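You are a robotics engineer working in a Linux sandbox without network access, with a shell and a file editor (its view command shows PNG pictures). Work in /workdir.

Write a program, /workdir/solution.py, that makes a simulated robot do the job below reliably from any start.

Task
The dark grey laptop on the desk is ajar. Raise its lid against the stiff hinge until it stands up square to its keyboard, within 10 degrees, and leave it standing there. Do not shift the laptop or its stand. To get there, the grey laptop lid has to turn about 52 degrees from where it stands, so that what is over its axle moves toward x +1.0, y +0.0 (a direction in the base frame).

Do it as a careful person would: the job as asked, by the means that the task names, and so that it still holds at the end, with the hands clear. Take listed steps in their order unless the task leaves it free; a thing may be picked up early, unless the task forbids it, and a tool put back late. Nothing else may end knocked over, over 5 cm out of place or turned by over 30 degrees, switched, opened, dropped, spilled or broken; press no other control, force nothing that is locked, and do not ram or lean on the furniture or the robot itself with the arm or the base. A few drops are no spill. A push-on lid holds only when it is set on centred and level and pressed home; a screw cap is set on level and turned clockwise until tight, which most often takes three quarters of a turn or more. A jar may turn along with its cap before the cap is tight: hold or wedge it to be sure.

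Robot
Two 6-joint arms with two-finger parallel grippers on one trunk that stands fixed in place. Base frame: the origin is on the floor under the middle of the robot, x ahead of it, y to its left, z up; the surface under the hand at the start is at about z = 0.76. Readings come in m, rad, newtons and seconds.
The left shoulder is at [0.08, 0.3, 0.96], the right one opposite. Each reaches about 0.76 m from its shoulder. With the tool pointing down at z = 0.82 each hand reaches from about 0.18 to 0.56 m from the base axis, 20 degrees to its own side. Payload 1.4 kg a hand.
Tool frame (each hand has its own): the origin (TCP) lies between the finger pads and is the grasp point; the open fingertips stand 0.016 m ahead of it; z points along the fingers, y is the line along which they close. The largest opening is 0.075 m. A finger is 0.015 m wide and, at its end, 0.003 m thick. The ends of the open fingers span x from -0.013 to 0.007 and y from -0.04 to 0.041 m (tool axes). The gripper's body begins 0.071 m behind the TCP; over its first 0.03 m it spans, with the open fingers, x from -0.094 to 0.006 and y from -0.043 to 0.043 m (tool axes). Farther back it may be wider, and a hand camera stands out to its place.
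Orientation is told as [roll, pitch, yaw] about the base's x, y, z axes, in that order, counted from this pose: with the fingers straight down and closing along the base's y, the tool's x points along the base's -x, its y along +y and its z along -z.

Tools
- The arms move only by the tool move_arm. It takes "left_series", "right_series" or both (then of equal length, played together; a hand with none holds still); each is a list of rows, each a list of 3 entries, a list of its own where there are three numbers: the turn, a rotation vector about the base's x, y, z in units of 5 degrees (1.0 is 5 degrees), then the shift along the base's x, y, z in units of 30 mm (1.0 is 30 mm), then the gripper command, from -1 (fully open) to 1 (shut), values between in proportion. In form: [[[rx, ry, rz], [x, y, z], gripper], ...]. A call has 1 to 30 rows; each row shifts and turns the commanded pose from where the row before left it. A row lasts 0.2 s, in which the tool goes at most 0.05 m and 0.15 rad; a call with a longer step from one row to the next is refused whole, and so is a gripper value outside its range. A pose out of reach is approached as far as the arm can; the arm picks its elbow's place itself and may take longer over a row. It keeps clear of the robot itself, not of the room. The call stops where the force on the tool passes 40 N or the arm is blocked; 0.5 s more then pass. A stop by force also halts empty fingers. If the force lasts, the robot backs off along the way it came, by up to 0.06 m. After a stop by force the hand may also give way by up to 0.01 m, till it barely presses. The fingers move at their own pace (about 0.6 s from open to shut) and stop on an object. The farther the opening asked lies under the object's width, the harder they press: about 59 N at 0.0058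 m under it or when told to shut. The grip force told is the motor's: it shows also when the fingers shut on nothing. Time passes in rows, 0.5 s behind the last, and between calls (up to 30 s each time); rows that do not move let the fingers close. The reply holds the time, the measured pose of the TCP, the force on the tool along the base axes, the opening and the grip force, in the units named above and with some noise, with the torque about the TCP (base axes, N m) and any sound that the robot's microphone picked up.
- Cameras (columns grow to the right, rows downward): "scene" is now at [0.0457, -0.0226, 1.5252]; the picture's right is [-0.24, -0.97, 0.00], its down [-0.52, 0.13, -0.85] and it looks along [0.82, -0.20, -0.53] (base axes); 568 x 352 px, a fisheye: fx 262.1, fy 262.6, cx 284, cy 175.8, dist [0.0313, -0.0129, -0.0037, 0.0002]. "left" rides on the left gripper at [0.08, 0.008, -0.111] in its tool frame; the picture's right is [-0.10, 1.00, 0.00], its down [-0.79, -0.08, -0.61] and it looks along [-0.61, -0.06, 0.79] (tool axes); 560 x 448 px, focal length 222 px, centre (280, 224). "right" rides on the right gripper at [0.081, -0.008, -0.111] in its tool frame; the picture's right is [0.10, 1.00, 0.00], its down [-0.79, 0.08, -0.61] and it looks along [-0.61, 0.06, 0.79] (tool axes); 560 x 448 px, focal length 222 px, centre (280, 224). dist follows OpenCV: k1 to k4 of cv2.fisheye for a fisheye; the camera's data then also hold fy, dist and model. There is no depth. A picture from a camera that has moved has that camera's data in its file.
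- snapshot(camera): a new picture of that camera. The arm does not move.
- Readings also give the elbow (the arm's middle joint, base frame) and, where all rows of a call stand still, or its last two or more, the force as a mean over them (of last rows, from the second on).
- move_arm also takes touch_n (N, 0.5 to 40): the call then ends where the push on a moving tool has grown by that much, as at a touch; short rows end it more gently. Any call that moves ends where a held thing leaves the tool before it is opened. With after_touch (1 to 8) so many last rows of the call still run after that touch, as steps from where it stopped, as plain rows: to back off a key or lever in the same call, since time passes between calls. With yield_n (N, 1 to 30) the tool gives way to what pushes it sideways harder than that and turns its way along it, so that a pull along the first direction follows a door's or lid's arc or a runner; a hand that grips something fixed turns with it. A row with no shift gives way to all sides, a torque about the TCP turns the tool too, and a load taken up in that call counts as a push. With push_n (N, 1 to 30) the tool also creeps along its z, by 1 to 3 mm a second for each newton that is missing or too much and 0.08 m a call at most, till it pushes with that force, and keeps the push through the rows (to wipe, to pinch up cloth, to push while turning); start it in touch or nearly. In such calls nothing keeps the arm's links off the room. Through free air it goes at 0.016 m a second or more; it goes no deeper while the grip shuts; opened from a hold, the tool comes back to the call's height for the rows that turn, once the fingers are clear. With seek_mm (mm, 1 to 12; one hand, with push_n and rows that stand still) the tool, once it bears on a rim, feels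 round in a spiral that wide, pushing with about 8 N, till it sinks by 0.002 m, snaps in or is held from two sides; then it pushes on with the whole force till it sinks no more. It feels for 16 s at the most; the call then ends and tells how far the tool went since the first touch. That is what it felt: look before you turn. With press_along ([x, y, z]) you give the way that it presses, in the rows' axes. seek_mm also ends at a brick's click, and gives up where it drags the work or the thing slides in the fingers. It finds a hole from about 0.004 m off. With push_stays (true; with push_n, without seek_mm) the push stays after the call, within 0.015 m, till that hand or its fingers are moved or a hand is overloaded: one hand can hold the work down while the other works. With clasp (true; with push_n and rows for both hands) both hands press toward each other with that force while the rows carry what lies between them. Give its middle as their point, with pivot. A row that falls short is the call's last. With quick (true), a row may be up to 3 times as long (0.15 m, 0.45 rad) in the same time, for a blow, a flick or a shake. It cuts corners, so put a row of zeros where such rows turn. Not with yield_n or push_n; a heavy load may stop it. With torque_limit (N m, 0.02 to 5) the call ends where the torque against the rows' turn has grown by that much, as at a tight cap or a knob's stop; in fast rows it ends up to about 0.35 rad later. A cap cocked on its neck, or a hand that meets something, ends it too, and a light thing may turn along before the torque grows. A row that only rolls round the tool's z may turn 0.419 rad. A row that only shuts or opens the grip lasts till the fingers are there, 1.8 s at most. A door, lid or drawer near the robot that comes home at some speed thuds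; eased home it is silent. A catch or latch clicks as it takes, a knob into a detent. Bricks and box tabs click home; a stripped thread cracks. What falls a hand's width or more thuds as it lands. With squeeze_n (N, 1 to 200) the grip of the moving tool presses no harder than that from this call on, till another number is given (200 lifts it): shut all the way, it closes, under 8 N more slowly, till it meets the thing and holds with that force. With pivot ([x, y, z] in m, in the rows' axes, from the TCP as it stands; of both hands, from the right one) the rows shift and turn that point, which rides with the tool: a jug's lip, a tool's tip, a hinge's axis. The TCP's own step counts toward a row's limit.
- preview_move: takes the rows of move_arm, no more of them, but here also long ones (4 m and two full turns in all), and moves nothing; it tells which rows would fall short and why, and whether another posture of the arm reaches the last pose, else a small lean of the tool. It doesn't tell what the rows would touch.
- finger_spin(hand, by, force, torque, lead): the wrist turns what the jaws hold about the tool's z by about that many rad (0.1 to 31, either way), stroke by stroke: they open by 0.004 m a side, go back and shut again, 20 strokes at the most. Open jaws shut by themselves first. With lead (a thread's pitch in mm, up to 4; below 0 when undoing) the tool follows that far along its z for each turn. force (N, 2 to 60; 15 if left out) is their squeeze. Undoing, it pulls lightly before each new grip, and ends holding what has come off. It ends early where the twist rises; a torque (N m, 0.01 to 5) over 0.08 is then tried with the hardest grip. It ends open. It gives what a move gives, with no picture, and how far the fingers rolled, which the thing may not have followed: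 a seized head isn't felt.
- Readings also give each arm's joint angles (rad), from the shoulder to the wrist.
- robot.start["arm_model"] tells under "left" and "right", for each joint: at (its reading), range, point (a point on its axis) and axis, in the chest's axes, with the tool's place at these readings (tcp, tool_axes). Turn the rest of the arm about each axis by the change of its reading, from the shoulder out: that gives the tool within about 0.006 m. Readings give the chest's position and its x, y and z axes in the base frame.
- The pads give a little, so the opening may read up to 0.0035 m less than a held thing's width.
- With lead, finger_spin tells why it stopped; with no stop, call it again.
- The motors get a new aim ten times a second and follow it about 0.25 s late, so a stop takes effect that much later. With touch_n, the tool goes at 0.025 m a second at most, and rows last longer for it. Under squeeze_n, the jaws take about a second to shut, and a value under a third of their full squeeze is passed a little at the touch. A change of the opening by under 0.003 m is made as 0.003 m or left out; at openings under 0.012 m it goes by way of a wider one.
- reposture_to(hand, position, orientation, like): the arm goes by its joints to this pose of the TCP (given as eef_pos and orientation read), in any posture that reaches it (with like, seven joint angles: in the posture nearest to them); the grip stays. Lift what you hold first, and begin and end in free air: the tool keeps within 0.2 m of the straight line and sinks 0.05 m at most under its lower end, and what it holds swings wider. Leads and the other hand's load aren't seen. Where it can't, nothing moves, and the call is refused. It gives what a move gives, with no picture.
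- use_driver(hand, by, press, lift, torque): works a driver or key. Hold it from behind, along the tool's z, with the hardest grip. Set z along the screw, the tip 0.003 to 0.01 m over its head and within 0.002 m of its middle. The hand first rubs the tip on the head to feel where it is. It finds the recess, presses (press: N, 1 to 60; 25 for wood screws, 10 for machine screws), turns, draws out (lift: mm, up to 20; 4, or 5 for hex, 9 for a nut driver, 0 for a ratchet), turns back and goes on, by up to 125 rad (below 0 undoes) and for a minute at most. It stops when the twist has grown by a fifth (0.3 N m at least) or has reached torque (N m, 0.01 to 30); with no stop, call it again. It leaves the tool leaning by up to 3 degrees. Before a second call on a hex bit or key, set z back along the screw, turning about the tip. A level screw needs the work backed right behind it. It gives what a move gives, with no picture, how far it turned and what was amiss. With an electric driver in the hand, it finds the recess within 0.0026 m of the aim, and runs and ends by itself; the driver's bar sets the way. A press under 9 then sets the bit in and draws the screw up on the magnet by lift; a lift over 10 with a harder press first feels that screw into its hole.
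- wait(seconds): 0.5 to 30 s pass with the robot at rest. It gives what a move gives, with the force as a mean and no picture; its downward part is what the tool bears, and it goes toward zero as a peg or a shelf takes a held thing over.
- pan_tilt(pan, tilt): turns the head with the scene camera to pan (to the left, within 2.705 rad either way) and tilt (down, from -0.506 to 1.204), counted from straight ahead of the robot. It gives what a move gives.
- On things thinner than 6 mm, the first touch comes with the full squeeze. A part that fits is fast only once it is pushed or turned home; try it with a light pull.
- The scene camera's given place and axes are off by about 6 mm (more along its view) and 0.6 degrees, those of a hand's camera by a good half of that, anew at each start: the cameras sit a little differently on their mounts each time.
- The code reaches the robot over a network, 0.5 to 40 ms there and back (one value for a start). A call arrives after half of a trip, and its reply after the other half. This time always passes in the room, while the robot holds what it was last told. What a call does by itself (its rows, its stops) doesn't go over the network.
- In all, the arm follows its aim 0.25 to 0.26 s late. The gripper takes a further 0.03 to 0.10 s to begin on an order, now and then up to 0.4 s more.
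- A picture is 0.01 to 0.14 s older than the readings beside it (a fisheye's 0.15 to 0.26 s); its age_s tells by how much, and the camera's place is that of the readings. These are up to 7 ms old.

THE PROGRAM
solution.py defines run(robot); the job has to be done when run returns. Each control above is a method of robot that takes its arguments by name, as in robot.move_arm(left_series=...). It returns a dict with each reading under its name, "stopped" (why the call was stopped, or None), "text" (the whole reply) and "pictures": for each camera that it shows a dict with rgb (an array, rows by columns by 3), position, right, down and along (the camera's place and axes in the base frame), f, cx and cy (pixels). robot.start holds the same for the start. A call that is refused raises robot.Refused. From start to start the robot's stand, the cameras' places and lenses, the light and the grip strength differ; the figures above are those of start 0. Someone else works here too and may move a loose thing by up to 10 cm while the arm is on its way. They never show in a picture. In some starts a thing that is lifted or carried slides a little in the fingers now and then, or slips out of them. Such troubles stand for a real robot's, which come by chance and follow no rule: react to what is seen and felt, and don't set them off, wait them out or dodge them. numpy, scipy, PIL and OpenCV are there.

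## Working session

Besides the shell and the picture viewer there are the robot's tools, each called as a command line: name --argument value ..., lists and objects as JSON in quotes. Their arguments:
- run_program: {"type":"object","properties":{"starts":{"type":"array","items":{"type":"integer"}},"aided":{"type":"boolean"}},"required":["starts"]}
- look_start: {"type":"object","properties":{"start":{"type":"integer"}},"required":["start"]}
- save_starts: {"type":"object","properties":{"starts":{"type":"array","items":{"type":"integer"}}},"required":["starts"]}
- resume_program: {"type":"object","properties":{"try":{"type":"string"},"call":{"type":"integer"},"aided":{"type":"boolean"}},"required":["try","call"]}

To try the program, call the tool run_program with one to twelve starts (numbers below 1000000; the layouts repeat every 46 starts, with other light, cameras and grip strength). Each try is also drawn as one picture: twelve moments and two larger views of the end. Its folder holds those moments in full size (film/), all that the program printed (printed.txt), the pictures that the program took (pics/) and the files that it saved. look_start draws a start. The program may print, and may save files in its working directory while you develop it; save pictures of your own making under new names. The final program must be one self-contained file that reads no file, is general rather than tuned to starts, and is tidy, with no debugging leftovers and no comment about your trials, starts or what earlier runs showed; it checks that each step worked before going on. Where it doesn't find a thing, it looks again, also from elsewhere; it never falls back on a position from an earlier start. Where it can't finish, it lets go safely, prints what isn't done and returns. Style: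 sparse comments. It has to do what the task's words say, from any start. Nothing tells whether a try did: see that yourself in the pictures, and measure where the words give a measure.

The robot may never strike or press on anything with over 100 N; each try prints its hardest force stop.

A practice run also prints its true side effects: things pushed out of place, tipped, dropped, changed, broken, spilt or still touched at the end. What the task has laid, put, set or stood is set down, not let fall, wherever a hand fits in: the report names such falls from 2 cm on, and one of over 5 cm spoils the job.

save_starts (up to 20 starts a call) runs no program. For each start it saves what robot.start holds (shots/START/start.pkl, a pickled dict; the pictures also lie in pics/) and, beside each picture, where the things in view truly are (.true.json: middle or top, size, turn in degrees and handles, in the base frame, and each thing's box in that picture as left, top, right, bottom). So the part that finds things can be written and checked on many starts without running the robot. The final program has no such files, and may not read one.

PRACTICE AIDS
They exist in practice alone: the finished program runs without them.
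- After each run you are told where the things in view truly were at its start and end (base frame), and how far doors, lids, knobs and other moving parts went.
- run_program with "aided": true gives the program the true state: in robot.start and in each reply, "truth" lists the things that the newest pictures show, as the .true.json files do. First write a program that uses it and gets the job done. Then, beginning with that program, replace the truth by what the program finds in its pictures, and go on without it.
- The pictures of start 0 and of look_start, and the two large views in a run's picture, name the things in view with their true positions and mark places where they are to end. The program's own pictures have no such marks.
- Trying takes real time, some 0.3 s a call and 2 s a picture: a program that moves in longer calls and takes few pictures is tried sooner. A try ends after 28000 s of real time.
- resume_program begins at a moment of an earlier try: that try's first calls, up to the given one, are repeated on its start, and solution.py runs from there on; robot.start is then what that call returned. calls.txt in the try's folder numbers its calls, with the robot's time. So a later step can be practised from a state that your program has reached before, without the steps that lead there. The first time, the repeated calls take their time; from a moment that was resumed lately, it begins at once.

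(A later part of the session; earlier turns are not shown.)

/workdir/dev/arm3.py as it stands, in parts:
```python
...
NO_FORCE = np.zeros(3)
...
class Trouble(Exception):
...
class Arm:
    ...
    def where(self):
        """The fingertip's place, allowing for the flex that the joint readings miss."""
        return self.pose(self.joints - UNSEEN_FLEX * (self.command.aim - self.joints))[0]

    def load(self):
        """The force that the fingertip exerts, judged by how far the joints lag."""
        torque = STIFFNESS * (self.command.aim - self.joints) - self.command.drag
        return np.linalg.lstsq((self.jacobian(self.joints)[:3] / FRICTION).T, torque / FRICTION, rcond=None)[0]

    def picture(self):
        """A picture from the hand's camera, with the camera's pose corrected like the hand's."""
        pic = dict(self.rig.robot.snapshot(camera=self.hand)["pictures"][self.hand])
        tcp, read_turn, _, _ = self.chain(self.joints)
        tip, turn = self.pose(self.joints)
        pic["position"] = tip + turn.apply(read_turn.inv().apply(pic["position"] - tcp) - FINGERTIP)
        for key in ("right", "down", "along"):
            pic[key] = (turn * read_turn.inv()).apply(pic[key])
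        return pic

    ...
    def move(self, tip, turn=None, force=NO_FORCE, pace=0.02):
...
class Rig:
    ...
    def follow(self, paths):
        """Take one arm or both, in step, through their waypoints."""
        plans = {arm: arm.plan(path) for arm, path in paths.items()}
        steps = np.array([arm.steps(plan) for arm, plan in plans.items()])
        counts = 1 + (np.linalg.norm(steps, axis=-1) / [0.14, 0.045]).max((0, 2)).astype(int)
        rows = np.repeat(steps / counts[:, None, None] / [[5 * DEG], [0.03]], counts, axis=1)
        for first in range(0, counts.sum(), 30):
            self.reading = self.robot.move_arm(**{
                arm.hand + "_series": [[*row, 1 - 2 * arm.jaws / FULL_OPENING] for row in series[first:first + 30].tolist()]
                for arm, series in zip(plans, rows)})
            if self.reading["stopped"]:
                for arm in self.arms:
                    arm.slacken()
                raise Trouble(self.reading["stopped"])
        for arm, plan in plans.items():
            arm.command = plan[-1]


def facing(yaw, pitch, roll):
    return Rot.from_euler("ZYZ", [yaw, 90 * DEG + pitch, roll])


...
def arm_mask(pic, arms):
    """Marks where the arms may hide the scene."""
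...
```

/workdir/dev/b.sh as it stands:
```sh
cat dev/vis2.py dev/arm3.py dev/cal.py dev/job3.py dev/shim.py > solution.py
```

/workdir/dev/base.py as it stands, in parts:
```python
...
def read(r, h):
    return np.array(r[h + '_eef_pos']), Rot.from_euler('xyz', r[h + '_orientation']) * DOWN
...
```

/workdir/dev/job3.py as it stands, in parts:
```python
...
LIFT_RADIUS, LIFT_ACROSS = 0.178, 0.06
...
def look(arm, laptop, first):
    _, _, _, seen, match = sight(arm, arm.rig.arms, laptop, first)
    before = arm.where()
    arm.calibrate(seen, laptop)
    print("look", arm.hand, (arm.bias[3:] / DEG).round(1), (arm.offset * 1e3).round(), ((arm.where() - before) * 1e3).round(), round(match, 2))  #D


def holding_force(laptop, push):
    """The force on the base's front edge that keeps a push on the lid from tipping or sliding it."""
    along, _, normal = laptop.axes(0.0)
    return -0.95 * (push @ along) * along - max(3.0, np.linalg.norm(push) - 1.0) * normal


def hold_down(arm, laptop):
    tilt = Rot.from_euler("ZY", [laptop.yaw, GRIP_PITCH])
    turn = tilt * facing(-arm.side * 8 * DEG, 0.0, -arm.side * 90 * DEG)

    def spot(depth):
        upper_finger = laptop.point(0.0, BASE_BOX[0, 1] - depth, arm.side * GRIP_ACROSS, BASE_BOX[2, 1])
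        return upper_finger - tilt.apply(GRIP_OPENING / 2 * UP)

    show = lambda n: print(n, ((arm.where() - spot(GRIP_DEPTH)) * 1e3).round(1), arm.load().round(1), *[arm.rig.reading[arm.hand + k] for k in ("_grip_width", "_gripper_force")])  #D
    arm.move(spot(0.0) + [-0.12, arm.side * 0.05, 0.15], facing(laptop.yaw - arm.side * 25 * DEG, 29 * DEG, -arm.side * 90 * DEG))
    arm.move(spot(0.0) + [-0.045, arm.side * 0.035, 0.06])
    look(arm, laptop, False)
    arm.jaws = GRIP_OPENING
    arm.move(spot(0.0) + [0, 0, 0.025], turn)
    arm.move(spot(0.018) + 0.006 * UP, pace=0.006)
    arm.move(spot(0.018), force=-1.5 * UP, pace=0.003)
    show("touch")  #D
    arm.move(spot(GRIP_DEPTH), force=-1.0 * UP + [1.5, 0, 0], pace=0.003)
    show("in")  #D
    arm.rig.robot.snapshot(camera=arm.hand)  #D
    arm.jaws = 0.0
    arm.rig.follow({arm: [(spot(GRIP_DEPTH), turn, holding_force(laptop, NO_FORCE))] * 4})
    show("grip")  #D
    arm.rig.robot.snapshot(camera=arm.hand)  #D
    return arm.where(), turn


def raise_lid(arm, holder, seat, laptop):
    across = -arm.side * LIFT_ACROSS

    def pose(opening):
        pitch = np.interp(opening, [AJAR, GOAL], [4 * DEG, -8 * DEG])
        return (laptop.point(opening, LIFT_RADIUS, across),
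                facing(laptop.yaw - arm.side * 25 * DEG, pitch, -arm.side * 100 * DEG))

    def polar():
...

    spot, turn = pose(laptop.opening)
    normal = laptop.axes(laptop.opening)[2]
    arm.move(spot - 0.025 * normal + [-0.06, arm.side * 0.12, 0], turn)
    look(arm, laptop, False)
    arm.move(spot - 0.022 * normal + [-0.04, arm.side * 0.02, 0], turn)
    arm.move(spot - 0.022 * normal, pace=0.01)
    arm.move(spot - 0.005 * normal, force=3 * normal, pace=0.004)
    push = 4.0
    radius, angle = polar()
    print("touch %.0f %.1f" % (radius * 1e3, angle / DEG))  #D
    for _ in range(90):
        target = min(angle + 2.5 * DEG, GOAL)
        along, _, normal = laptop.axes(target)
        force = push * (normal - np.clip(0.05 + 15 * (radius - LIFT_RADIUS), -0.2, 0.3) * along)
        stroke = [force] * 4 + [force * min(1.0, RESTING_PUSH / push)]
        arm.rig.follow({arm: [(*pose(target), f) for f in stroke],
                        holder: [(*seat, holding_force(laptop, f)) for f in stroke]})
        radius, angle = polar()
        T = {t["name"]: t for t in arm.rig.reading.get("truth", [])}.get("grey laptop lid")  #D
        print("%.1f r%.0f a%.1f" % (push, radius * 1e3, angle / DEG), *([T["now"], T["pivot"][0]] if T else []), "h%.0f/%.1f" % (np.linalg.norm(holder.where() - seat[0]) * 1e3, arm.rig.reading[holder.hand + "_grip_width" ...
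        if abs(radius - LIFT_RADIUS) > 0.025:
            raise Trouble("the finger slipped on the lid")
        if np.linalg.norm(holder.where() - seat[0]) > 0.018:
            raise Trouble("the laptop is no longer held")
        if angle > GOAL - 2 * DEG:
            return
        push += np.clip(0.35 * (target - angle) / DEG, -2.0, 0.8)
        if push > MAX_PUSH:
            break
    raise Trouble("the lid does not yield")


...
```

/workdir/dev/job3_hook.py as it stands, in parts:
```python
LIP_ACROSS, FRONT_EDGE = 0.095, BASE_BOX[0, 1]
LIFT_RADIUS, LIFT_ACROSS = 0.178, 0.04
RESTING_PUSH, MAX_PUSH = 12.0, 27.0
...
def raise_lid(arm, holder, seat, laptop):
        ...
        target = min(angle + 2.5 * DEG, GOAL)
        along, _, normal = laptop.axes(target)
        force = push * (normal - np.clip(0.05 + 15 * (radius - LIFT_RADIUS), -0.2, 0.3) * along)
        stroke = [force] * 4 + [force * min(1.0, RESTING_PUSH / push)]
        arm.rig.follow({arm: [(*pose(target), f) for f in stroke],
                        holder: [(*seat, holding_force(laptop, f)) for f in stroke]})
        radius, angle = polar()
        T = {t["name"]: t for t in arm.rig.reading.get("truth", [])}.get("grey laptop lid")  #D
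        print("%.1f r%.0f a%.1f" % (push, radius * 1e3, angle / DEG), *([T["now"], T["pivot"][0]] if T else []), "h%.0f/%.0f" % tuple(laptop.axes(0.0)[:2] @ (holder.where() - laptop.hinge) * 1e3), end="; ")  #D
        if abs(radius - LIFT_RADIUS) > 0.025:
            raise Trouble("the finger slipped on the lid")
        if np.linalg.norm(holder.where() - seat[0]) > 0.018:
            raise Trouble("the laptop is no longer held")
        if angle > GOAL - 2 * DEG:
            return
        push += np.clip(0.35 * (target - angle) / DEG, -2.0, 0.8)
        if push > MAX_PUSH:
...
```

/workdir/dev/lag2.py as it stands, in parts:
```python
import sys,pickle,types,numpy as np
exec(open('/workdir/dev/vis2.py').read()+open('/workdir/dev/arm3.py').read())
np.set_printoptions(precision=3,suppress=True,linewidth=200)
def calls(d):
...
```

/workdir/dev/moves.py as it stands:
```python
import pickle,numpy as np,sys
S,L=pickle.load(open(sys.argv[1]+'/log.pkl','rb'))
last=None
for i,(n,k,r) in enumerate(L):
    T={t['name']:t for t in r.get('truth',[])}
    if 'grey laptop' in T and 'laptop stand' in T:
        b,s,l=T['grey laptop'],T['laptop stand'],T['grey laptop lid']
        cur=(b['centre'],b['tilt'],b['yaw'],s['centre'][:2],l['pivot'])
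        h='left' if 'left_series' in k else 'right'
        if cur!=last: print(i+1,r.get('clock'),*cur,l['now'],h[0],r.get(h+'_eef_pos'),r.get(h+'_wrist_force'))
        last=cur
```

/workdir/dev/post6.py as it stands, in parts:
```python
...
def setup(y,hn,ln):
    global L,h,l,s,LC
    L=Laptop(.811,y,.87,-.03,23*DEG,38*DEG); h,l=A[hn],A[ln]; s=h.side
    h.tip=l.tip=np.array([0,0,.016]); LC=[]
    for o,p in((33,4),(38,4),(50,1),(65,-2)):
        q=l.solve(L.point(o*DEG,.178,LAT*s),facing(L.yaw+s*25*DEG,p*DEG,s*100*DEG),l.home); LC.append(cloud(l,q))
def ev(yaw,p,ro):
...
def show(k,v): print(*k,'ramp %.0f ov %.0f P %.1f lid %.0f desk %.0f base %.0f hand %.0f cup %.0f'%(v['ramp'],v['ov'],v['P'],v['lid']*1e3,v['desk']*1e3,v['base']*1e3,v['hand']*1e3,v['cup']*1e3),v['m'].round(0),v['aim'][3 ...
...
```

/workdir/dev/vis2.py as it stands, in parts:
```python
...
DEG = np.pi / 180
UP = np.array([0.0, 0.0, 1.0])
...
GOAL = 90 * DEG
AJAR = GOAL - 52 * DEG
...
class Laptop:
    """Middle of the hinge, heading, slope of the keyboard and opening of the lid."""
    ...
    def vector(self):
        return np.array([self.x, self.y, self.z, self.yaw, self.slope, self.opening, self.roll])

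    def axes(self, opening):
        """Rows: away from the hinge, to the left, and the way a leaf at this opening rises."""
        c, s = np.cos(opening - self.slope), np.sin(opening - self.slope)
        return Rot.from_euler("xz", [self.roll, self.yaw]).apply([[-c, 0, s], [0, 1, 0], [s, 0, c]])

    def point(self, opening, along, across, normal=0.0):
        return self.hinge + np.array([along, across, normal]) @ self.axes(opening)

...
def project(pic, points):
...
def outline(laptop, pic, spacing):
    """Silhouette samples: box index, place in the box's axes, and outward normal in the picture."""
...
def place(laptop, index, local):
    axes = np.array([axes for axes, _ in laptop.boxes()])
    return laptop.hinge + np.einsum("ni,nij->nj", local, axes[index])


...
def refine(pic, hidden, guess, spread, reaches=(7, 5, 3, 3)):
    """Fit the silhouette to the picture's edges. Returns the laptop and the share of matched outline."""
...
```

run_program --starts '[3]' --aided true

```text
start 3: the program ran to its end; ended at 108 s after 65 calls; force stops 0; side effects: none; picture: runs/024_start3/film.png
truly, at the start (base frame, m): grey laptop lid middle [0.718, 0.044, 0.898], turned to 38.0 degrees (shut 0.0, open 100.0); mouse pad middle [0.578, -0.278, 0.762], turned -98.0 degrees; computer mouse middle [0.615, -0.317, 0.781], turned -100.0 degrees; fineliner pen middle [0.671, 0.398, 0.841], turned -145.0 degrees; fineliner pen middle [0.666, 0.414, 0.844], turned 179.0 degrees; fineliner pen middle [0.685, 0.386, 0.85], turned -109.0 degrees; fineliner pen middle [0.671, 0.432, 0.847], turned 143.0 degrees; fineliner pen middle [0.686, 0.443, 0.85], turned 107.0 degrees; fineliner pen middle [0.719, 0.396, 0.85], turned -37.0 degrees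; fineliner pen middle [0.704, 0.441, 0.841], turned 71.0 degrees; fineliner pen middle [0.725, 0.414, 0.847], turned -1.0 degrees; fineliner pen middle [0.719, 0.431, 0.844], turned 35.0 degrees; notepad middle [0.782, 0.29, 0.763], turned -96.0 degrees; grey laptop middle [0.738, 0.043, 0.827], turned -92.0 degrees; laptop stand middle [0.728, 0.044, 0.809], turned -92.0 degrees; laptop charging plug middle [0.831, 0.188, 0.882], turned -92.0 degrees
truly, at the end (base frame, m): grey laptop lid middle [0.737, 0.042, 0.896], turned to 37.2 degrees (shut 0.0, open 100.0); grey laptop middle [0.758, 0.042, 0.827], turned -91.0 degrees; laptop stand middle [0.748, 0.042, 0.809], turned -91.0 degrees; mouse pad middle [0.578, -0.278, 0.762], turned -98.0 degrees; fineliner pen middle [0.685, 0.386, 0.85], turned -109.0 degrees; fineliner pen middle [0.671, 0.398, 0.841], turned -145.0 degrees; computer mouse middle [0.615, -0.317, 0.781], turned -100.0 degrees; fineliner pen middle [0.666, 0.414, 0.844], turned 179.0 degrees; fineliner pen middle [0.703, 0.387, 0.841], turned -73.0 degrees; fineliner pen middle [0.671, 0.432, 0.847], turned 143.0 degrees; fineliner pen middle [0.719, 0.396, 0.85], turned -37.0 degrees; fineliner pen middle [0.686, 0.443, 0.85], turned 107.0 degrees; pen cup middle [0.695, 0.414, 0.807], turned -90.0 degrees; fineliner pen middle [0.704, 0.441, 0.841], turned 71.0 degrees; fineliner pen middle [0.719, 0.431, 0.844], turned 35.0 degrees; notepad middle [0.782, 0.29, 0.763], turned -96.0 degrees
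truly, parts that move: grey laptop lid turns from 0 (shut) to 100 (open) degrees: 38 at the start, 37.1 to 38.1 on the way, 37.2 at the end
scene [0.834 0.044 0.869] [-1.9 22.6 37.7  0.2] 0.93
look left [ 2.7  1.  -5.1] [27.  0. -0.] [21.  8. -9.] 0.75
look right [ 1.5 -0.8  2.5] [22. -5. -1.] [16. -3. -5.] 0.79
look left [ 2.4  0.8 -5.2] [29. -1. -6.] [ 1. -2. -5.] 0.9
1.0 [[0.739, 0.043, 0.827], 23, [0.728, 0.044, 0.809]] [-0.8, -0.7, -4.7]
2.0 [[0.739, 0.044, 0.827], 23, [0.728, 0.044, 0.809]] [-5.0, 0.1, -1.2]
3.0 [[0.739, 0.044, 0.827], 23, [0.728, 0.044, 0.809]] [0.4, 0.5, -5.0]
4.0 [[0.739, 0.044, 0.827], 23, [0.728, 0.044, 0.809]] [0.2, 1.0, -8.5]
5.0 [[0.739, 0.044, 0.827], 23, [0.728, 0.044, 0.809]] [1.2, -0.3, -8.1]
6.0 [[0.739, 0.044, 0.827], 23, [0.728, 0.044, 0.809]] [-2.5, 0.2, -5.9]
7.0 [[0.738, 0.044, 0.828], 23, [0.728, 0.044, 0.809]] [-0.3, -0.3, -9.6]
8.0 [[0.738, 0.044, 0.828], 23, [0.728, 0.044, 0.809]] [1.4, -0.9, -11.4]
9.0 [[0.738, 0.044, 0.829], 22, [0.728, 0.044, 0.809]] [-2.0, 0.0, -9.0]
10.0 [[0.738, 0.044, 0.829], 22, [0.728, 0.044, 0.809]] [0.8, 0.2, -11.7]
11.0 [[0.735, 0.044, 0.834], 19, [0.727, 0.044, 0.809]] [3.5, -1.1, -15.4]
s 0.0 [[0.739, 0.043, 0.827], 23, [0.729, 0.043, 0.809]] [-5.2, -3.0, 2.3]
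s 1.5 [[0.739, 0.043, 0.827], 23, [0.729, 0.043, 0.809]] [-4.9, -1.7, -0.8]
s 3.0 [[0.739, 0.043, 0.827], 23, [0.729, 0.043, 0.809]] [-5.5, -0.8, -0.6]
s 4.5 [[0.739, 0.043, 0.827], 23, [0.729, 0.043, 0.809]] [-8.0, -1.7, -1.0]
s 6.0 [[0.748, 0.042, 0.827], 23, [0.738, 0.043, 0.809]] [-10.1, -3.3, 2.0]
s 7.5 [[0.757, 0.042, 0.827], 23, [0.747, 0.042, 0.809]] [-5.6, -1.1, -1.5]
28 [[0.757, 0.042, 0.827], 23, [0.747, 0.042, 0.809]]
28 [[0.758, 0.042, 0.827], 23, [0.748, 0.042, 0.809]]
```

```bash
cd /workdir && python3 - <<'E'
__name__='x'
exec(open('/workdir/dev/lag2.py').read())
C=list(calls('/workdir/runs/024_start3')); t=0
for i,k,r,o in C[-27:]:
    for h,v in o.items(): print(i,round(r['clock']-t,1),len(v['lags']),'max %.3f'%v['lags'].max(),'n>0.25:',(v['lags']>.25).sum(),'end %.3f'%v['lags'][-1],r['right_eef_pos'],r['right_wrist_force'])
    t=r['clock']
print(C[-3][2]['text'][:300])
E
```

```text
39 49.3 4 max 0.029 n>0.25: 0 end 0.009 [0.6258, -0.0299, 0.7802] [-3.0, -0.4, -0.3]
40 1.6 5 max 0.122 n>0.25: 0 end 0.122 [0.621, -0.032, 0.7676] [-3.4, -1.6, 10.7]
41 1.3 4 max 0.186 n>0.25: 0 end 0.102 [0.6213, -0.0325, 0.7686] [-3.3, 0.9, 8.8]
42 1.9 6 max 0.197 n>0.25: 0 end 0.101 [0.6207, -0.0323, 0.7687] [0.9, 2.1, 7.3]
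43 1.7 6 max 0.210 n>0.25: 0 end 0.102 [0.62, -0.033, 0.7684] [-6.3, -2.8, 10.2]
44 1.8 6 max 0.221 n>0.25: 0 end 0.101 [0.6194, -0.0338, 0.7685] [-3.1, -0.5, 8.4]
45 2.1 8 max 0.234 n>0.25: 0 end 0.101 [0.6197, -0.0338, 0.7683] [-10.3, -4.2, 11.1]
46 2.2 8 max 0.248 n>0.25: 0 end 0.103 [0.6197, -0.0335, 0.7693] [0.0, 2.1, 8.1]
47 2.2 8 max 0.257 n>0.25: 1 end 0.100 [0.6182, -0.0352, 0.7687] [-8.1, -2.9, 14.0]
48 2.2 8 max 0.269 n>0.25: 1 end 0.101 [0.6178, -0.0351, 0.7684] [-10.5, -5.3, 11.9]
49 2.6 10 max 0.281 n>0.25: 1 end 0.101 [0.6181, -0.0347, 0.7686] [-10.2, -4.2, 13.0]
50 2.5 10 max 0.289 n>0.25: 1 end 0.097 [0.6153, -0.0362, 0.7681] [-11.0, -5.7, 13.4]
51 2.5 10 max 0.301 n>0.25: 3 end 0.099 [0.6144, -0.0343, 0.7687] [-10.2, -6.0, 14.0]
52 2.5 10 max 0.313 n>0.25: 3 end 0.098 [0.6155, -0.0368, 0.7687] [-11.2, -5.4, 13.4]
53 2.0 7 max 0.137 n>0.25: 0 end 0.003 [0.6408, -0.0341, 0.8176] [-11.2, -2.4, 3.8]
54 1.4 4 max 0.023 n>0.25: 0 end 0.023 [0.64, -0.0364, 0.8004] [-4.6, -1.0, 5.4]
55 1.5 5 max 0.118 n>0.25: 0 end 0.118 [0.6386, -0.0372, 0.7949] [-3.9, -1.3, 14.2]
56 2.5 10 max 0.209 n>0.25: 0 end 0.098 [0.6383, -0.0367, 0.796] [-5.7, -1.7, 11.6]
57 2.5 10 max 0.211 n>0.25: 0 end 0.091 [0.6331, -0.0386, 0.7919] [-5.0, -0.3, 8.9]
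58 2.6 10 max 0.221 n>0.25: 0 end 0.091 [0.6328, -0.0376, 0.7908] [-10.3, -3.3, 12.3]
59 2.9 12 max 0.230 n>0.25: 0 end 0.090 [0.6331, -0.0381, 0.791] [-8.7, -3.5, 11.4]
60 2.9 12 max 0.240 n>0.25: 0 end 0.091 [0.6321, -0.0361, 0.791] [-7.5, -3.2, 10.2]
61 3.0 12 max 0.250 n>0.25: 0 end 0.090 [0.633, -0.038, 0.7911] [-4.0, -0.9, 10.2]
62 3.0 12 max 0.259 n>0.25: 5 end 0.090 [0.6327, -0.0375, 0.7906] [-12.2, -4.3, 13.7]
63 3.3 14 max 0.268 n>0.25: 5 end 0.090 [0.6325, -0.0378, 0.7904] [-8.9, -2.6, 11.3]
64 1.7 6 max 0.091 n>0.25: 0 end 0.021 [0.6369, -0.0356, 0.8049] [-2.0, 0.6, -1.5]
65 1.8 6 max 0.087 n>0.25: 0 end 0.008 [0.5436, -0.0351, 0.8559] [6.9, 1.8, -3.2]
clock: 104.0
left_eef_pos: [0.4888, 0.2036, 0.972]
left_orientation: [-0.15, -0.997, -0.216]
left_wrist_force: [2.4, 0.4, -0.4]
left_ft_torque: [-0.03, -0.05, -0.03]
left_grip_width: 0.0
left_gripper_force: 41.0
left_joint angles: [0.147, 0.024, 0.0, 2.131, -0.003, 1.361, -0.038]
left_elbow: [0.0859
```

```bash
cd /workdir && cat > /tmp/p.py <<'E'
__name__='x'
exec(open('/workdir/dev/post6.py').read())
LAT=.045
for a in((-0.009,'left','right'),(-.059,'left','right'),(-0.009,'right','left'),):
  setup(*a); print(a)
  for yw,p in product((60,70,80),(35,42,49)):
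    T=Rot.from_euler("Y",-23*DEG)*facing(-yw*DEG,p*DEG,-90*DEG); e=T.as_euler("ZYZ")/DEG; k=(-e[0],e[1]-90,-e[2]); v=ev(*k)
    if v and (a[0]==-.009 and a[1]=='left' or p==42): print(yw,p,end=' | '); show(np.round(k).astype(int),v)
E
python3 /tmp/p.py
```

```text
(-0.009, 'left', 'right')
60 35 | 50 22 69 ramp 33 ov 3 P 21.7 lid 17 desk 27 base 28 hand 89 cup 65 [ 9.  4. -0.] [0.08 0.89 0.74]
60 42 | 47 28 67 ramp 43 ov 2 P 20.8 lid 7 desk 38 base 35 hand 73 cup 73 [ 8.  2. -0.] [0.27 1.02 0.69]
60 49 | 44 35 66 ramp 51 ov 2 P 20.3 lid 0 desk 49 base 43 hand 57 cup 84 [8. 2. 0.] [0.45 1.14 0.66]
70 35 | 58 25 66 ramp 43 ov 2 P 23.4 lid 6 desk 33 base 25 hand 101 cup 45 [ 8.  5. -0.] [0.34 0.85 0.54]
70 42 | 55 31 65 ramp 53 ov 1 P 22.4 lid 0 desk 44 base 33 hand 85 cup 58 [ 8.  4. -0.] [0.5  0.98 0.5 ]
70 49 | 51 37 62 ramp 61 ov 1 P 21.8 lid 0 desk 55 base 42 hand 69 cup 73 [8. 3. 0.] [0.65 1.11 0.48]
80 35 | 66 28 64 ramp 62 ov 1 P 25.0 lid 0 desk 39 base 23 hand 100 cup 36 [ 7.  7. -0.] [0.69 0.86 0.3 ]
80 42 | 63 34 62 ramp 69 ov 1 P 24.2 lid 0 desk 50 base 32 hand 89 cup 52 [ 7.  5. -0.] [0.8  0.98 0.28]
80 49 | 58 41 60 ramp 74 ov 14 P 23.6 lid -5 desk 60 base 41 hand 77 cup 69 [7. 4. 0.] [0.9  1.09 0.28]
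(-0.059, 'left', 'right')
60 42 | 47 28 67 ramp 43 ov 2 P 19.5 lid 7 desk 38 base 35 hand 73 cup 77 [ 8.  2. -0.] [0.29 1.07 0.76]
70 42 | 55 31 65 ramp 53 ov 1 P 21.0 lid 0 desk 44 base 33 hand 85 cup 62 [ 8.  4. -0.] [0.51 1.02 0.58]
80 42 | 63 34 62 ramp 69 ov 1 P 22.7 lid 0 desk 50 base 32 hand 89 cup 56 [ 7.  5. -0.] [0.8  1.   0.37]
(-0.009, 'right', 'left')
60 42 | 47 28 67 ramp 43 ov 14 P 20.5 lid 7 desk 38 base 35 hand 73 cup 414 [ 8.  2. -0.] [0.21 1.06 0.73]
70 42 | 55 31 65 ramp 53 ov 1 P 22.0 lid 0 desk 44 base 33 hand 85 cup 415 [ 8.  4. -0.] [0.42 1.01 0.54]
80 42 | 63 34 62 ramp 69 ov 1 P 23.7 lid 0 desk 50 base 32 hand 89 cup 416 [ 7.  5. -0.] [0.68 1.   0.34]
```

```bash
cd /workdir && cp dev/job3.py dev/job3_pinch.py && cp dev/job3_hook.py dev/job3.py && python3 - <<'E'
s=open('dev/job3.py').read()
s=s.replace('0.178, 0.04','0.182, 0.05')
i=s.index('def holding_force'); j=s.index('def raise_lid')
s=s[:i]+'''def holding_force(laptop, push):
    """Presses the laptop down and pulls its stand against the push on the lid."""
    away = np.array([np.cos(laptop.yaw), np.sin(laptop.yaw), 0.0])
    press = np.clip(1.4 * np.linalg.norm(push), 15.0, 26.0)
    return -press * UP - max(1.0, 0.6 * push @ away - 3.0) * away


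def holding_turn(arm, laptop, opening):
    """The fingertips' edge lies along the slope; the hand stands steeper as the lid makes room."""
    yaw, pitch = (np.interp(opening, [AJAR + 4 * DEG, AJAR + 24 * DEG], ends) * DEG for ends in ([58, 68], [33, 43]))
    return Rot.from_euler("ZY", [laptop.yaw, -laptop.slope]) * facing(-arm.side * yaw, pitch, -arm.side * 90 * DEG)


def hold_down(arm, laptop):
    across = arm.side * LIP_ACROSS
    spot = laptop.point(0.0, FRONT_EDGE - 0.018, across, -0.002)
    arm.move(spot + [-0.13, arm.side * 0.09, 0.13], facing(laptop.yaw - arm.side * 25 * DEG, 29 * DEG, -arm.side * 90 * DEG))
    arm.move(spot + [-0.06, arm.side * 0.07, 0.04])
    look(arm, laptop, False)
    arm.move(spot + [-0.05, arm.side * 0.02, 0.015], holding_turn(arm, laptop, laptop.opening))
    arm.move(spot + 0.008 * UP, pace=0.01)
    arm.move(spot, force=-3 * UP, pace=0.003)
    local = lambda: (laptop.axes(0.0) @ (arm.where() - laptop.hinge) * 1e3).round(1)
    print("touch", local())  #D
    seat = laptop.point(0.0, FRONT_EDGE - 0.004, across, -0.002)
    for share in (0.3, 0.6, 0.6):
        arm.move(seat, force=-share * 15 * UP + [-share * 5, 0, 0], pace=0.003)
        print("probe", local(), arm.load().round(1), arm.rig.reading[arm.hand + "_wrist_force"])  #D
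    arm.move(seat, force=holding_force(laptop, NO_FORCE))
    print("press", local(), arm.load().round(1))  #D
    arm.rig.robot.snapshot(camera=arm.hand)  #D
    o = [a for a in arm.rig.arms if a is not arm][0]; back = o.pose(o.command.goal)  #X
    o.move(laptop.hinge + [-0.225, -o.side * 0.04, -0.035], facing(-o.side * 60 * DEG, 55 * DEG, 0))  #X
    arm.rig.robot.snapshot(camera=o.hand); o.move(*back)  #X
    return seat


'''+s[j:]
s=s.replace("holder: [(*seat, holding_force","holder: [(seat, holding_turn(holder, laptop, angle), holding_force").replace("seat[0]","seat")
s=s.replace("np.clip(0.05 + 15 * (radius - LIFT_RADIUS), -0.2, 0.3)","np.clip(-0.05 + 20 * (radius - LIFT_RADIUS), -0.15, 0.3)")
s=s.replace('''        if angle > GOAL - 2''','''        if angle > target + 3 * DEG:
            raise Trouble("the laptop gave way")
        if angle > GOAL - 2''')
s=s.replace("angle + 2.5 * DEG, GOAL","angle + 2 * DEG, GOAL").replace("0.35 * (target - angle)","0.4 * (target - angle)").replace("push = 4.0","push = 6.0")
s=s.replace('''"h%.0f/%.0f" % tuple(laptop.axes(0.0)[:2] @''','''"h%.0f/%.0f/%.0f" % tuple(laptop.axes(0.0) @''')
open('dev/job3.py','w').write(s)
E
sh dev/b.sh; python3 -c "import solution"
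```

```text
(no output)
```

run_program --starts '[3]' --aided true

```text
start 3: the program ran to its end; ended at 122 s after 75 calls; force stops 0; side effects: none; picture: runs/025_start3/film.png
truly, at the start (base frame, m): grey laptop lid middle [0.718, 0.044, 0.898], turned to 38.0 degrees (shut 0.0, open 100.0); mouse pad middle [0.578, -0.278, 0.762], turned -98.0 degrees; computer mouse middle [0.615, -0.317, 0.781], turned -100.0 degrees; fineliner pen middle [0.671, 0.398, 0.841], turned -145.0 degrees; fineliner pen middle [0.666, 0.414, 0.844], turned 179.0 degrees; fineliner pen middle [0.685, 0.386, 0.85], turned -109.0 degrees; fineliner pen middle [0.671, 0.432, 0.847], turned 143.0 degrees; fineliner pen middle [0.686, 0.443, 0.85], turned 107.0 degrees; fineliner pen middle [0.719, 0.396, 0.85], turned -37.0 degrees; fineliner pen middle [0.704, 0.441, 0.841], turned 71.0 degrees; fineliner pen middle [0.725, 0.414, 0.847], turned -1.0 degrees; fineliner pen middle [0.719, 0.431, 0.844], turned 35.0 degrees; notepad middle [0.782, 0.29, 0.763], turned -96.0 degrees; grey laptop middle [0.738, 0.043, 0.827], turned -92.0 degrees; laptop stand middle [0.728, 0.044, 0.809], turned -92.0 degrees; laptop charging plug middle [0.831, 0.188, 0.882], turned -92.0 degrees
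truly, at the end (base frame, m): grey laptop lid middle [0.778, 0.04, 0.961], turned to 90.8 degrees (shut 0.0, open 100.0); mouse pad middle [0.578, -0.278, 0.762], turned -98.0 degrees; computer mouse middle [0.615, -0.317, 0.781], turned -100.0 degrees; fineliner pen middle [0.671, 0.398, 0.841], turned -145.0 degrees; fineliner pen middle [0.685, 0.386, 0.85], turned -109.0 degrees; fineliner pen middle [0.666, 0.414, 0.844], turned 179.0 degrees; fineliner pen middle [0.671, 0.432, 0.847], turned 143.0 degrees; fineliner pen middle [0.703, 0.387, 0.841], turned -73.0 degrees; fineliner pen middle [0.686, 0.443, 0.85], turned 107.0 degrees; fineliner pen middle [0.719, 0.396, 0.85], turned -37.0 degrees; fineliner pen middle [0.704, 0.441, 0.841], turned 71.0 degrees; fineliner pen middle [0.725, 0.414, 0.847], turned -1.0 degrees; fineliner pen middle [0.719, 0.431, 0.844], turned 35.0 degrees; pen cup middle [0.695, 0.414, 0.807], turned -90.0 degrees; grey laptop power key middle [0.793, -0.113, 0.859], slid to -0.0 (shut 0.0, open 0.002); notepad middle [0.782, 0.29, 0.763], turned -96.0 degrees
truly, parts that move: grey laptop lid turns from 0 (shut) to 100 (open) degrees: 38 at the start, 37.4 to 90.9 on the way, 90.8 at the end; grey laptop power key slides from 0 (shut) to 2 (open) mm: -0 at the start, -0 to -0 on the way, -0 at the end
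scene [0.834 0.044 0.869] [-1.9 22.5 37.6  0.2] 0.87
look left [ 2.7  1.1 -5.1] [26.  0. -0.] [20.  8. -9.] 0.76
look right [ 1.5 -0.7  2.5] [22. -5. -0.] [16. -3. -5.] 0.79
look right [ 1.5 -0.7  2.3] [24. -2. -2.] [ 2.  3. -1.] 0.98
touch [179.1 -96.1  -1. ]
probe [191.8 -95.4  -1.1] [-1.5  0.2 -5.4] [1.5, -1.1, 4.0]
probe [191.9 -95.3  -0.7] [-2.9  0.3 -9.9] [6.9, 2.0, 8.1]
probe [192.2 -94.7  -0.5] [-3.   0.1 -9.8] [6.1, 1.9, 8.7]
press [194.9 -95.6  -3.9] [ -1.1   0.1 -15. ]
look left [ 3.   0.7 -5.3] [29. -2. -1.] [ 1. -3. -3.] 0.8
touch 181 35.9
6.0 r181 a36.3 37.5 0.81 h194/-97/-4; 6.7 r181 a36.5 37.5 0.81 h194/-97/-4; 7.4 r181 a36.3 37.5 0.81 h194/-97/-4; 8.2 r181 a36.4 37.6 0.81 h194/-97/-4; 8.9 r181 a36.5 37.6 0.81 h194/-97/-4; 9.7 r181 a36.5 37.7 0.81 h194/-96/-3; 10.5 r181 a36.4 37.7 0.81 h194/-96/-3; 11.3 r181 a36.6 37.8 0.81 h194/-97/-4; 12.0 r181 a36.7 37.8 0.81 h195/-95/-3; 12.7 r181 a36.7 37.9 0.81 h193/-98/-4; 13.5 r182 a36.7 38.0 0.81 h193/-98/-3; 14.3 r181 a36.7 38.0 0.81 h192/-97/-3; 15.1 r181 a36.9 38.3 0.81 h193/-95/-3; 15.9 r181 a38.1 39.3 0.81 h193/-96/-3; 16.2 r181 a39.4 40.3 0.81 h192/-95/-2; 16.5 r180 a40.2 41.0 0.81 h192/-96/-3; 16.9 r181 a43.5 44.9 0.81 h192/-95/-2; 16.4 r181 a44.2 45.1 0.81 h195/-95/-3; 16.9 r182 a46.0 47.2 0.81 h195/-95/-3; 17.0 r183 a48.9 49.7 0.81 h194/-97/-4; 16.6 r182 a50.5 51.9 0.811 h194/-96/-3; 16.8 r181 a52.7 54.0 0.811 h193/-96/-3; 16.7 r182 a54.6 55.7 0.811 h194/-96/-3; 16.8 r181 a58.5 59.9 0.811 h193/-96/-2; 16.0 r181 a62.6 64.1 0.811 h194/-95/-3; 15.2 r181 a64.9 66.6 0.811 h194/-97/-3; 15.0 r182 a66.3 68.1 0.811 h194/-96/-2; 15.3 r184 a68.3 69.9 0.811 h193/-96/-2; 15.3 r184 a71.2 72.4 0.812 h195/-96/-3; 14.9 r183 a73.8 75.3 0.812 h194/-96/-3; 14.7 r182 a76.6 78.1 0.812 h193/-95/-3; 14.4 r182 a79.5 81.0 0.812 h193/-95/-2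; 14.0 r182 a82.2 83.7 0.812 h195/-95/-4; 13.7 r183 a85.0 86.3 0.812 h195/-96/-4; 13.4 r183 a87.4 88.8 0.813 h194/-95/-3; 13.2 r182 a89.8 90.8 0.814 h194/-96/-4; scene [0.816 0.043 0.859] [-2.3 22.4 96.3  0.2] 0.82
```

```bash
cd /workdir && python3 dev/moves.py runs/025_start3 | cut -c1-100;  python3 - <<'E'
import cv2,glob,numpy as np
f=sorted(glob.glob('/workdir/runs/025_start3/pics/*left.png'))[2]
im=cv2.imread(f); im=(255*(im/255)**.55).astype(np.uint8)
g=sorted(glob.glob('/workdir/runs/025_start3/pics/*scene.png'))[-1]
s=cv2.imread(g); s=(255*(s/255)**.7).astype(np.uint8)
cv2.imwrite('/tmp/m.png',np.hstack([im,cv2.resize(s[70:182,200:350],None,fx=4,fy=4,interpolation=cv2.INTER_CUBIC)]))
E
```

```text
1 1.1 [0.738, 0.043, 0.827] 23 -92.0 [0.728, 0.044] [0.811, 0.041, 0.87] 38.0 r [0.3981, -0.2994, 0.
15 20.6 [0.738, 0.044, 0.827] 23 -92.0 [0.728, 0.044] [0.81, 0.041, 0.87] 38.0 r [0.6354, -0.0579, 0
39 57.7 [0.738, 0.043, 0.827] 23 -92.0 [0.728, 0.044] [0.81, 0.041, 0.87] 38.0 l [0.6132, 0.0102, 0.
49 77.8 [0.738, 0.043, 0.827] 23 -92.0 [0.728, 0.044] [0.811, 0.041, 0.87] 51.9 l [0.6277, 0.013, 0.
50 79.8 [0.739, 0.043, 0.827] 23 -92.0 [0.728, 0.044] [0.811, 0.041, 0.87] 54.0 l [0.6315, 0.0129, 0
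51 81.7 [0.739, 0.043, 0.828] 23 -92.0 [0.727, 0.045] [0.811, 0.04, 0.871] 55.7 l [0.6342, 0.0124, 0
57 93.5 [0.739, 0.043, 0.828] 23 -92.0 [0.727, 0.045] [0.812, 0.04, 0.871] 72.4 l [0.6657, 0.0127, 1
59 97.5 [0.74, 0.043, 0.828] 23 -92.0 [0.728, 0.045] [0.812, 0.04, 0.871] 78.1 l [0.68, 0.0126, 1.03
63 104.9 [0.74, 0.043, 0.828] 23 -92.0 [0.728, 0.045] [0.813, 0.039, 0.871] 88.8 l [0.7089, 0.0115, 
64 106.5 [0.742, 0.043, 0.828] 23 -92.0 [0.73, 0.045] [0.814, 0.039, 0.871] 90.8 l [0.7161, 0.012, 1
67 108.2 [0.74, 0.042, 0.827] 23 -92.0 [0.73, 0.045] [0.812, 0.039, 0.87] 90.9 l [0.7128, 0.007, 1.0
```

View /tmp/m.png

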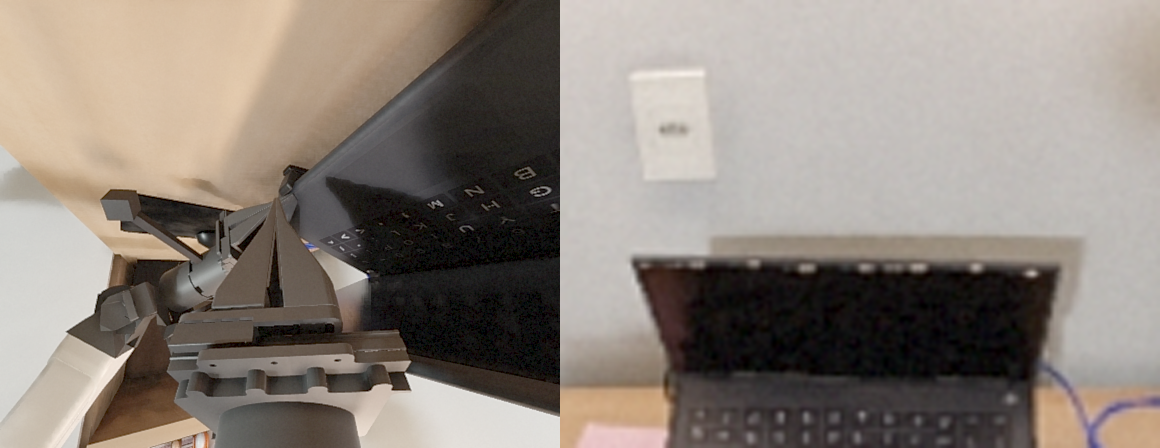

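```bash
cd /workdir && cat > dev/tend.py <<'E'
import sys,pickle,types,numpy as np
exec(open('/workdir/dev/vis2.py').read()+open('/workdir/dev/arm3.py').read())
np.set_printoptions(precision=3,suppress=True,linewidth=200)
S,L=pickle.load(open(sys.argv[1]+'/log.pkl','rb')); rig=Rig(types.SimpleNamespace(start=S)); P=[]
for n,k,r in L:
    if n=='move_arm': rig.reading=r
    if n=='snapshot' and k['camera']=='scene': p=r['pictures']['scene']; P.append((p,arm_mask(p,rig.arms)))
spread = np.array([0.03, 0.03, 0.008, 8 * DEG, 1 * DEG, 15 * DEG, 0.7 * DEG])
a,m=refine(*P[0],Laptop(.83,.044,.87,0,23*DEG,38*DEG),spread); print(a.hinge,a.vector()[3:]/DEG,m)
ims=[]
def draw(pic,hid,M):
    im=np.ascontiguousarray(pic['rgb'][:,:,::-1]).copy(); im=(255*(im/255)**.6).astype(np.uint8); im[hid>0,1]=np.minimum(im[hid>0,1].astype(int)+40,255)
    im=cv2.resize(im[120:230,200:350],None,fx=3,fy=3,interpolation=cv2.INTER_CUBIC)
    ix,l,n=outline(M,pic,.012)
    for p in project(pic,place(M,ix,l)): cv2.circle(im,tuple(((p-[200,120])*3).astype(int).tolist()),1,(0,255,0),-1)
    ims.append(im)
draw(*P[0],a)
for o in(84,90,96):
    b,m=refine(*P[-1],replace(a,opening=o*DEG),spread); print(b.hinge,b.vector()[3:]/DEG,m)
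draw(*P[-1],b); draw(*P[-1],Laptop(.816,.043,.859,-2.3*DEG,22.4*DEG,96.3*DEG))
cv2.imwrite('/tmp/m.png',np.hstack(ims))
E
python3 dev/tend.py runs/025_start3
```

```text
[0.834 0.044 0.869] [-1.887 22.501 37.622  0.195] 0.8715953307392996
[0.835 0.043 0.868] [-2.005 22.306 89.633  0.315] 0.872852233676976
[0.835 0.043 0.868] [-2.005 22.322 89.652  0.316] 0.872852233676976
[0.835 0.043 0.868] [-2.001 22.338 89.673  0.317] 0.872852233676976
```

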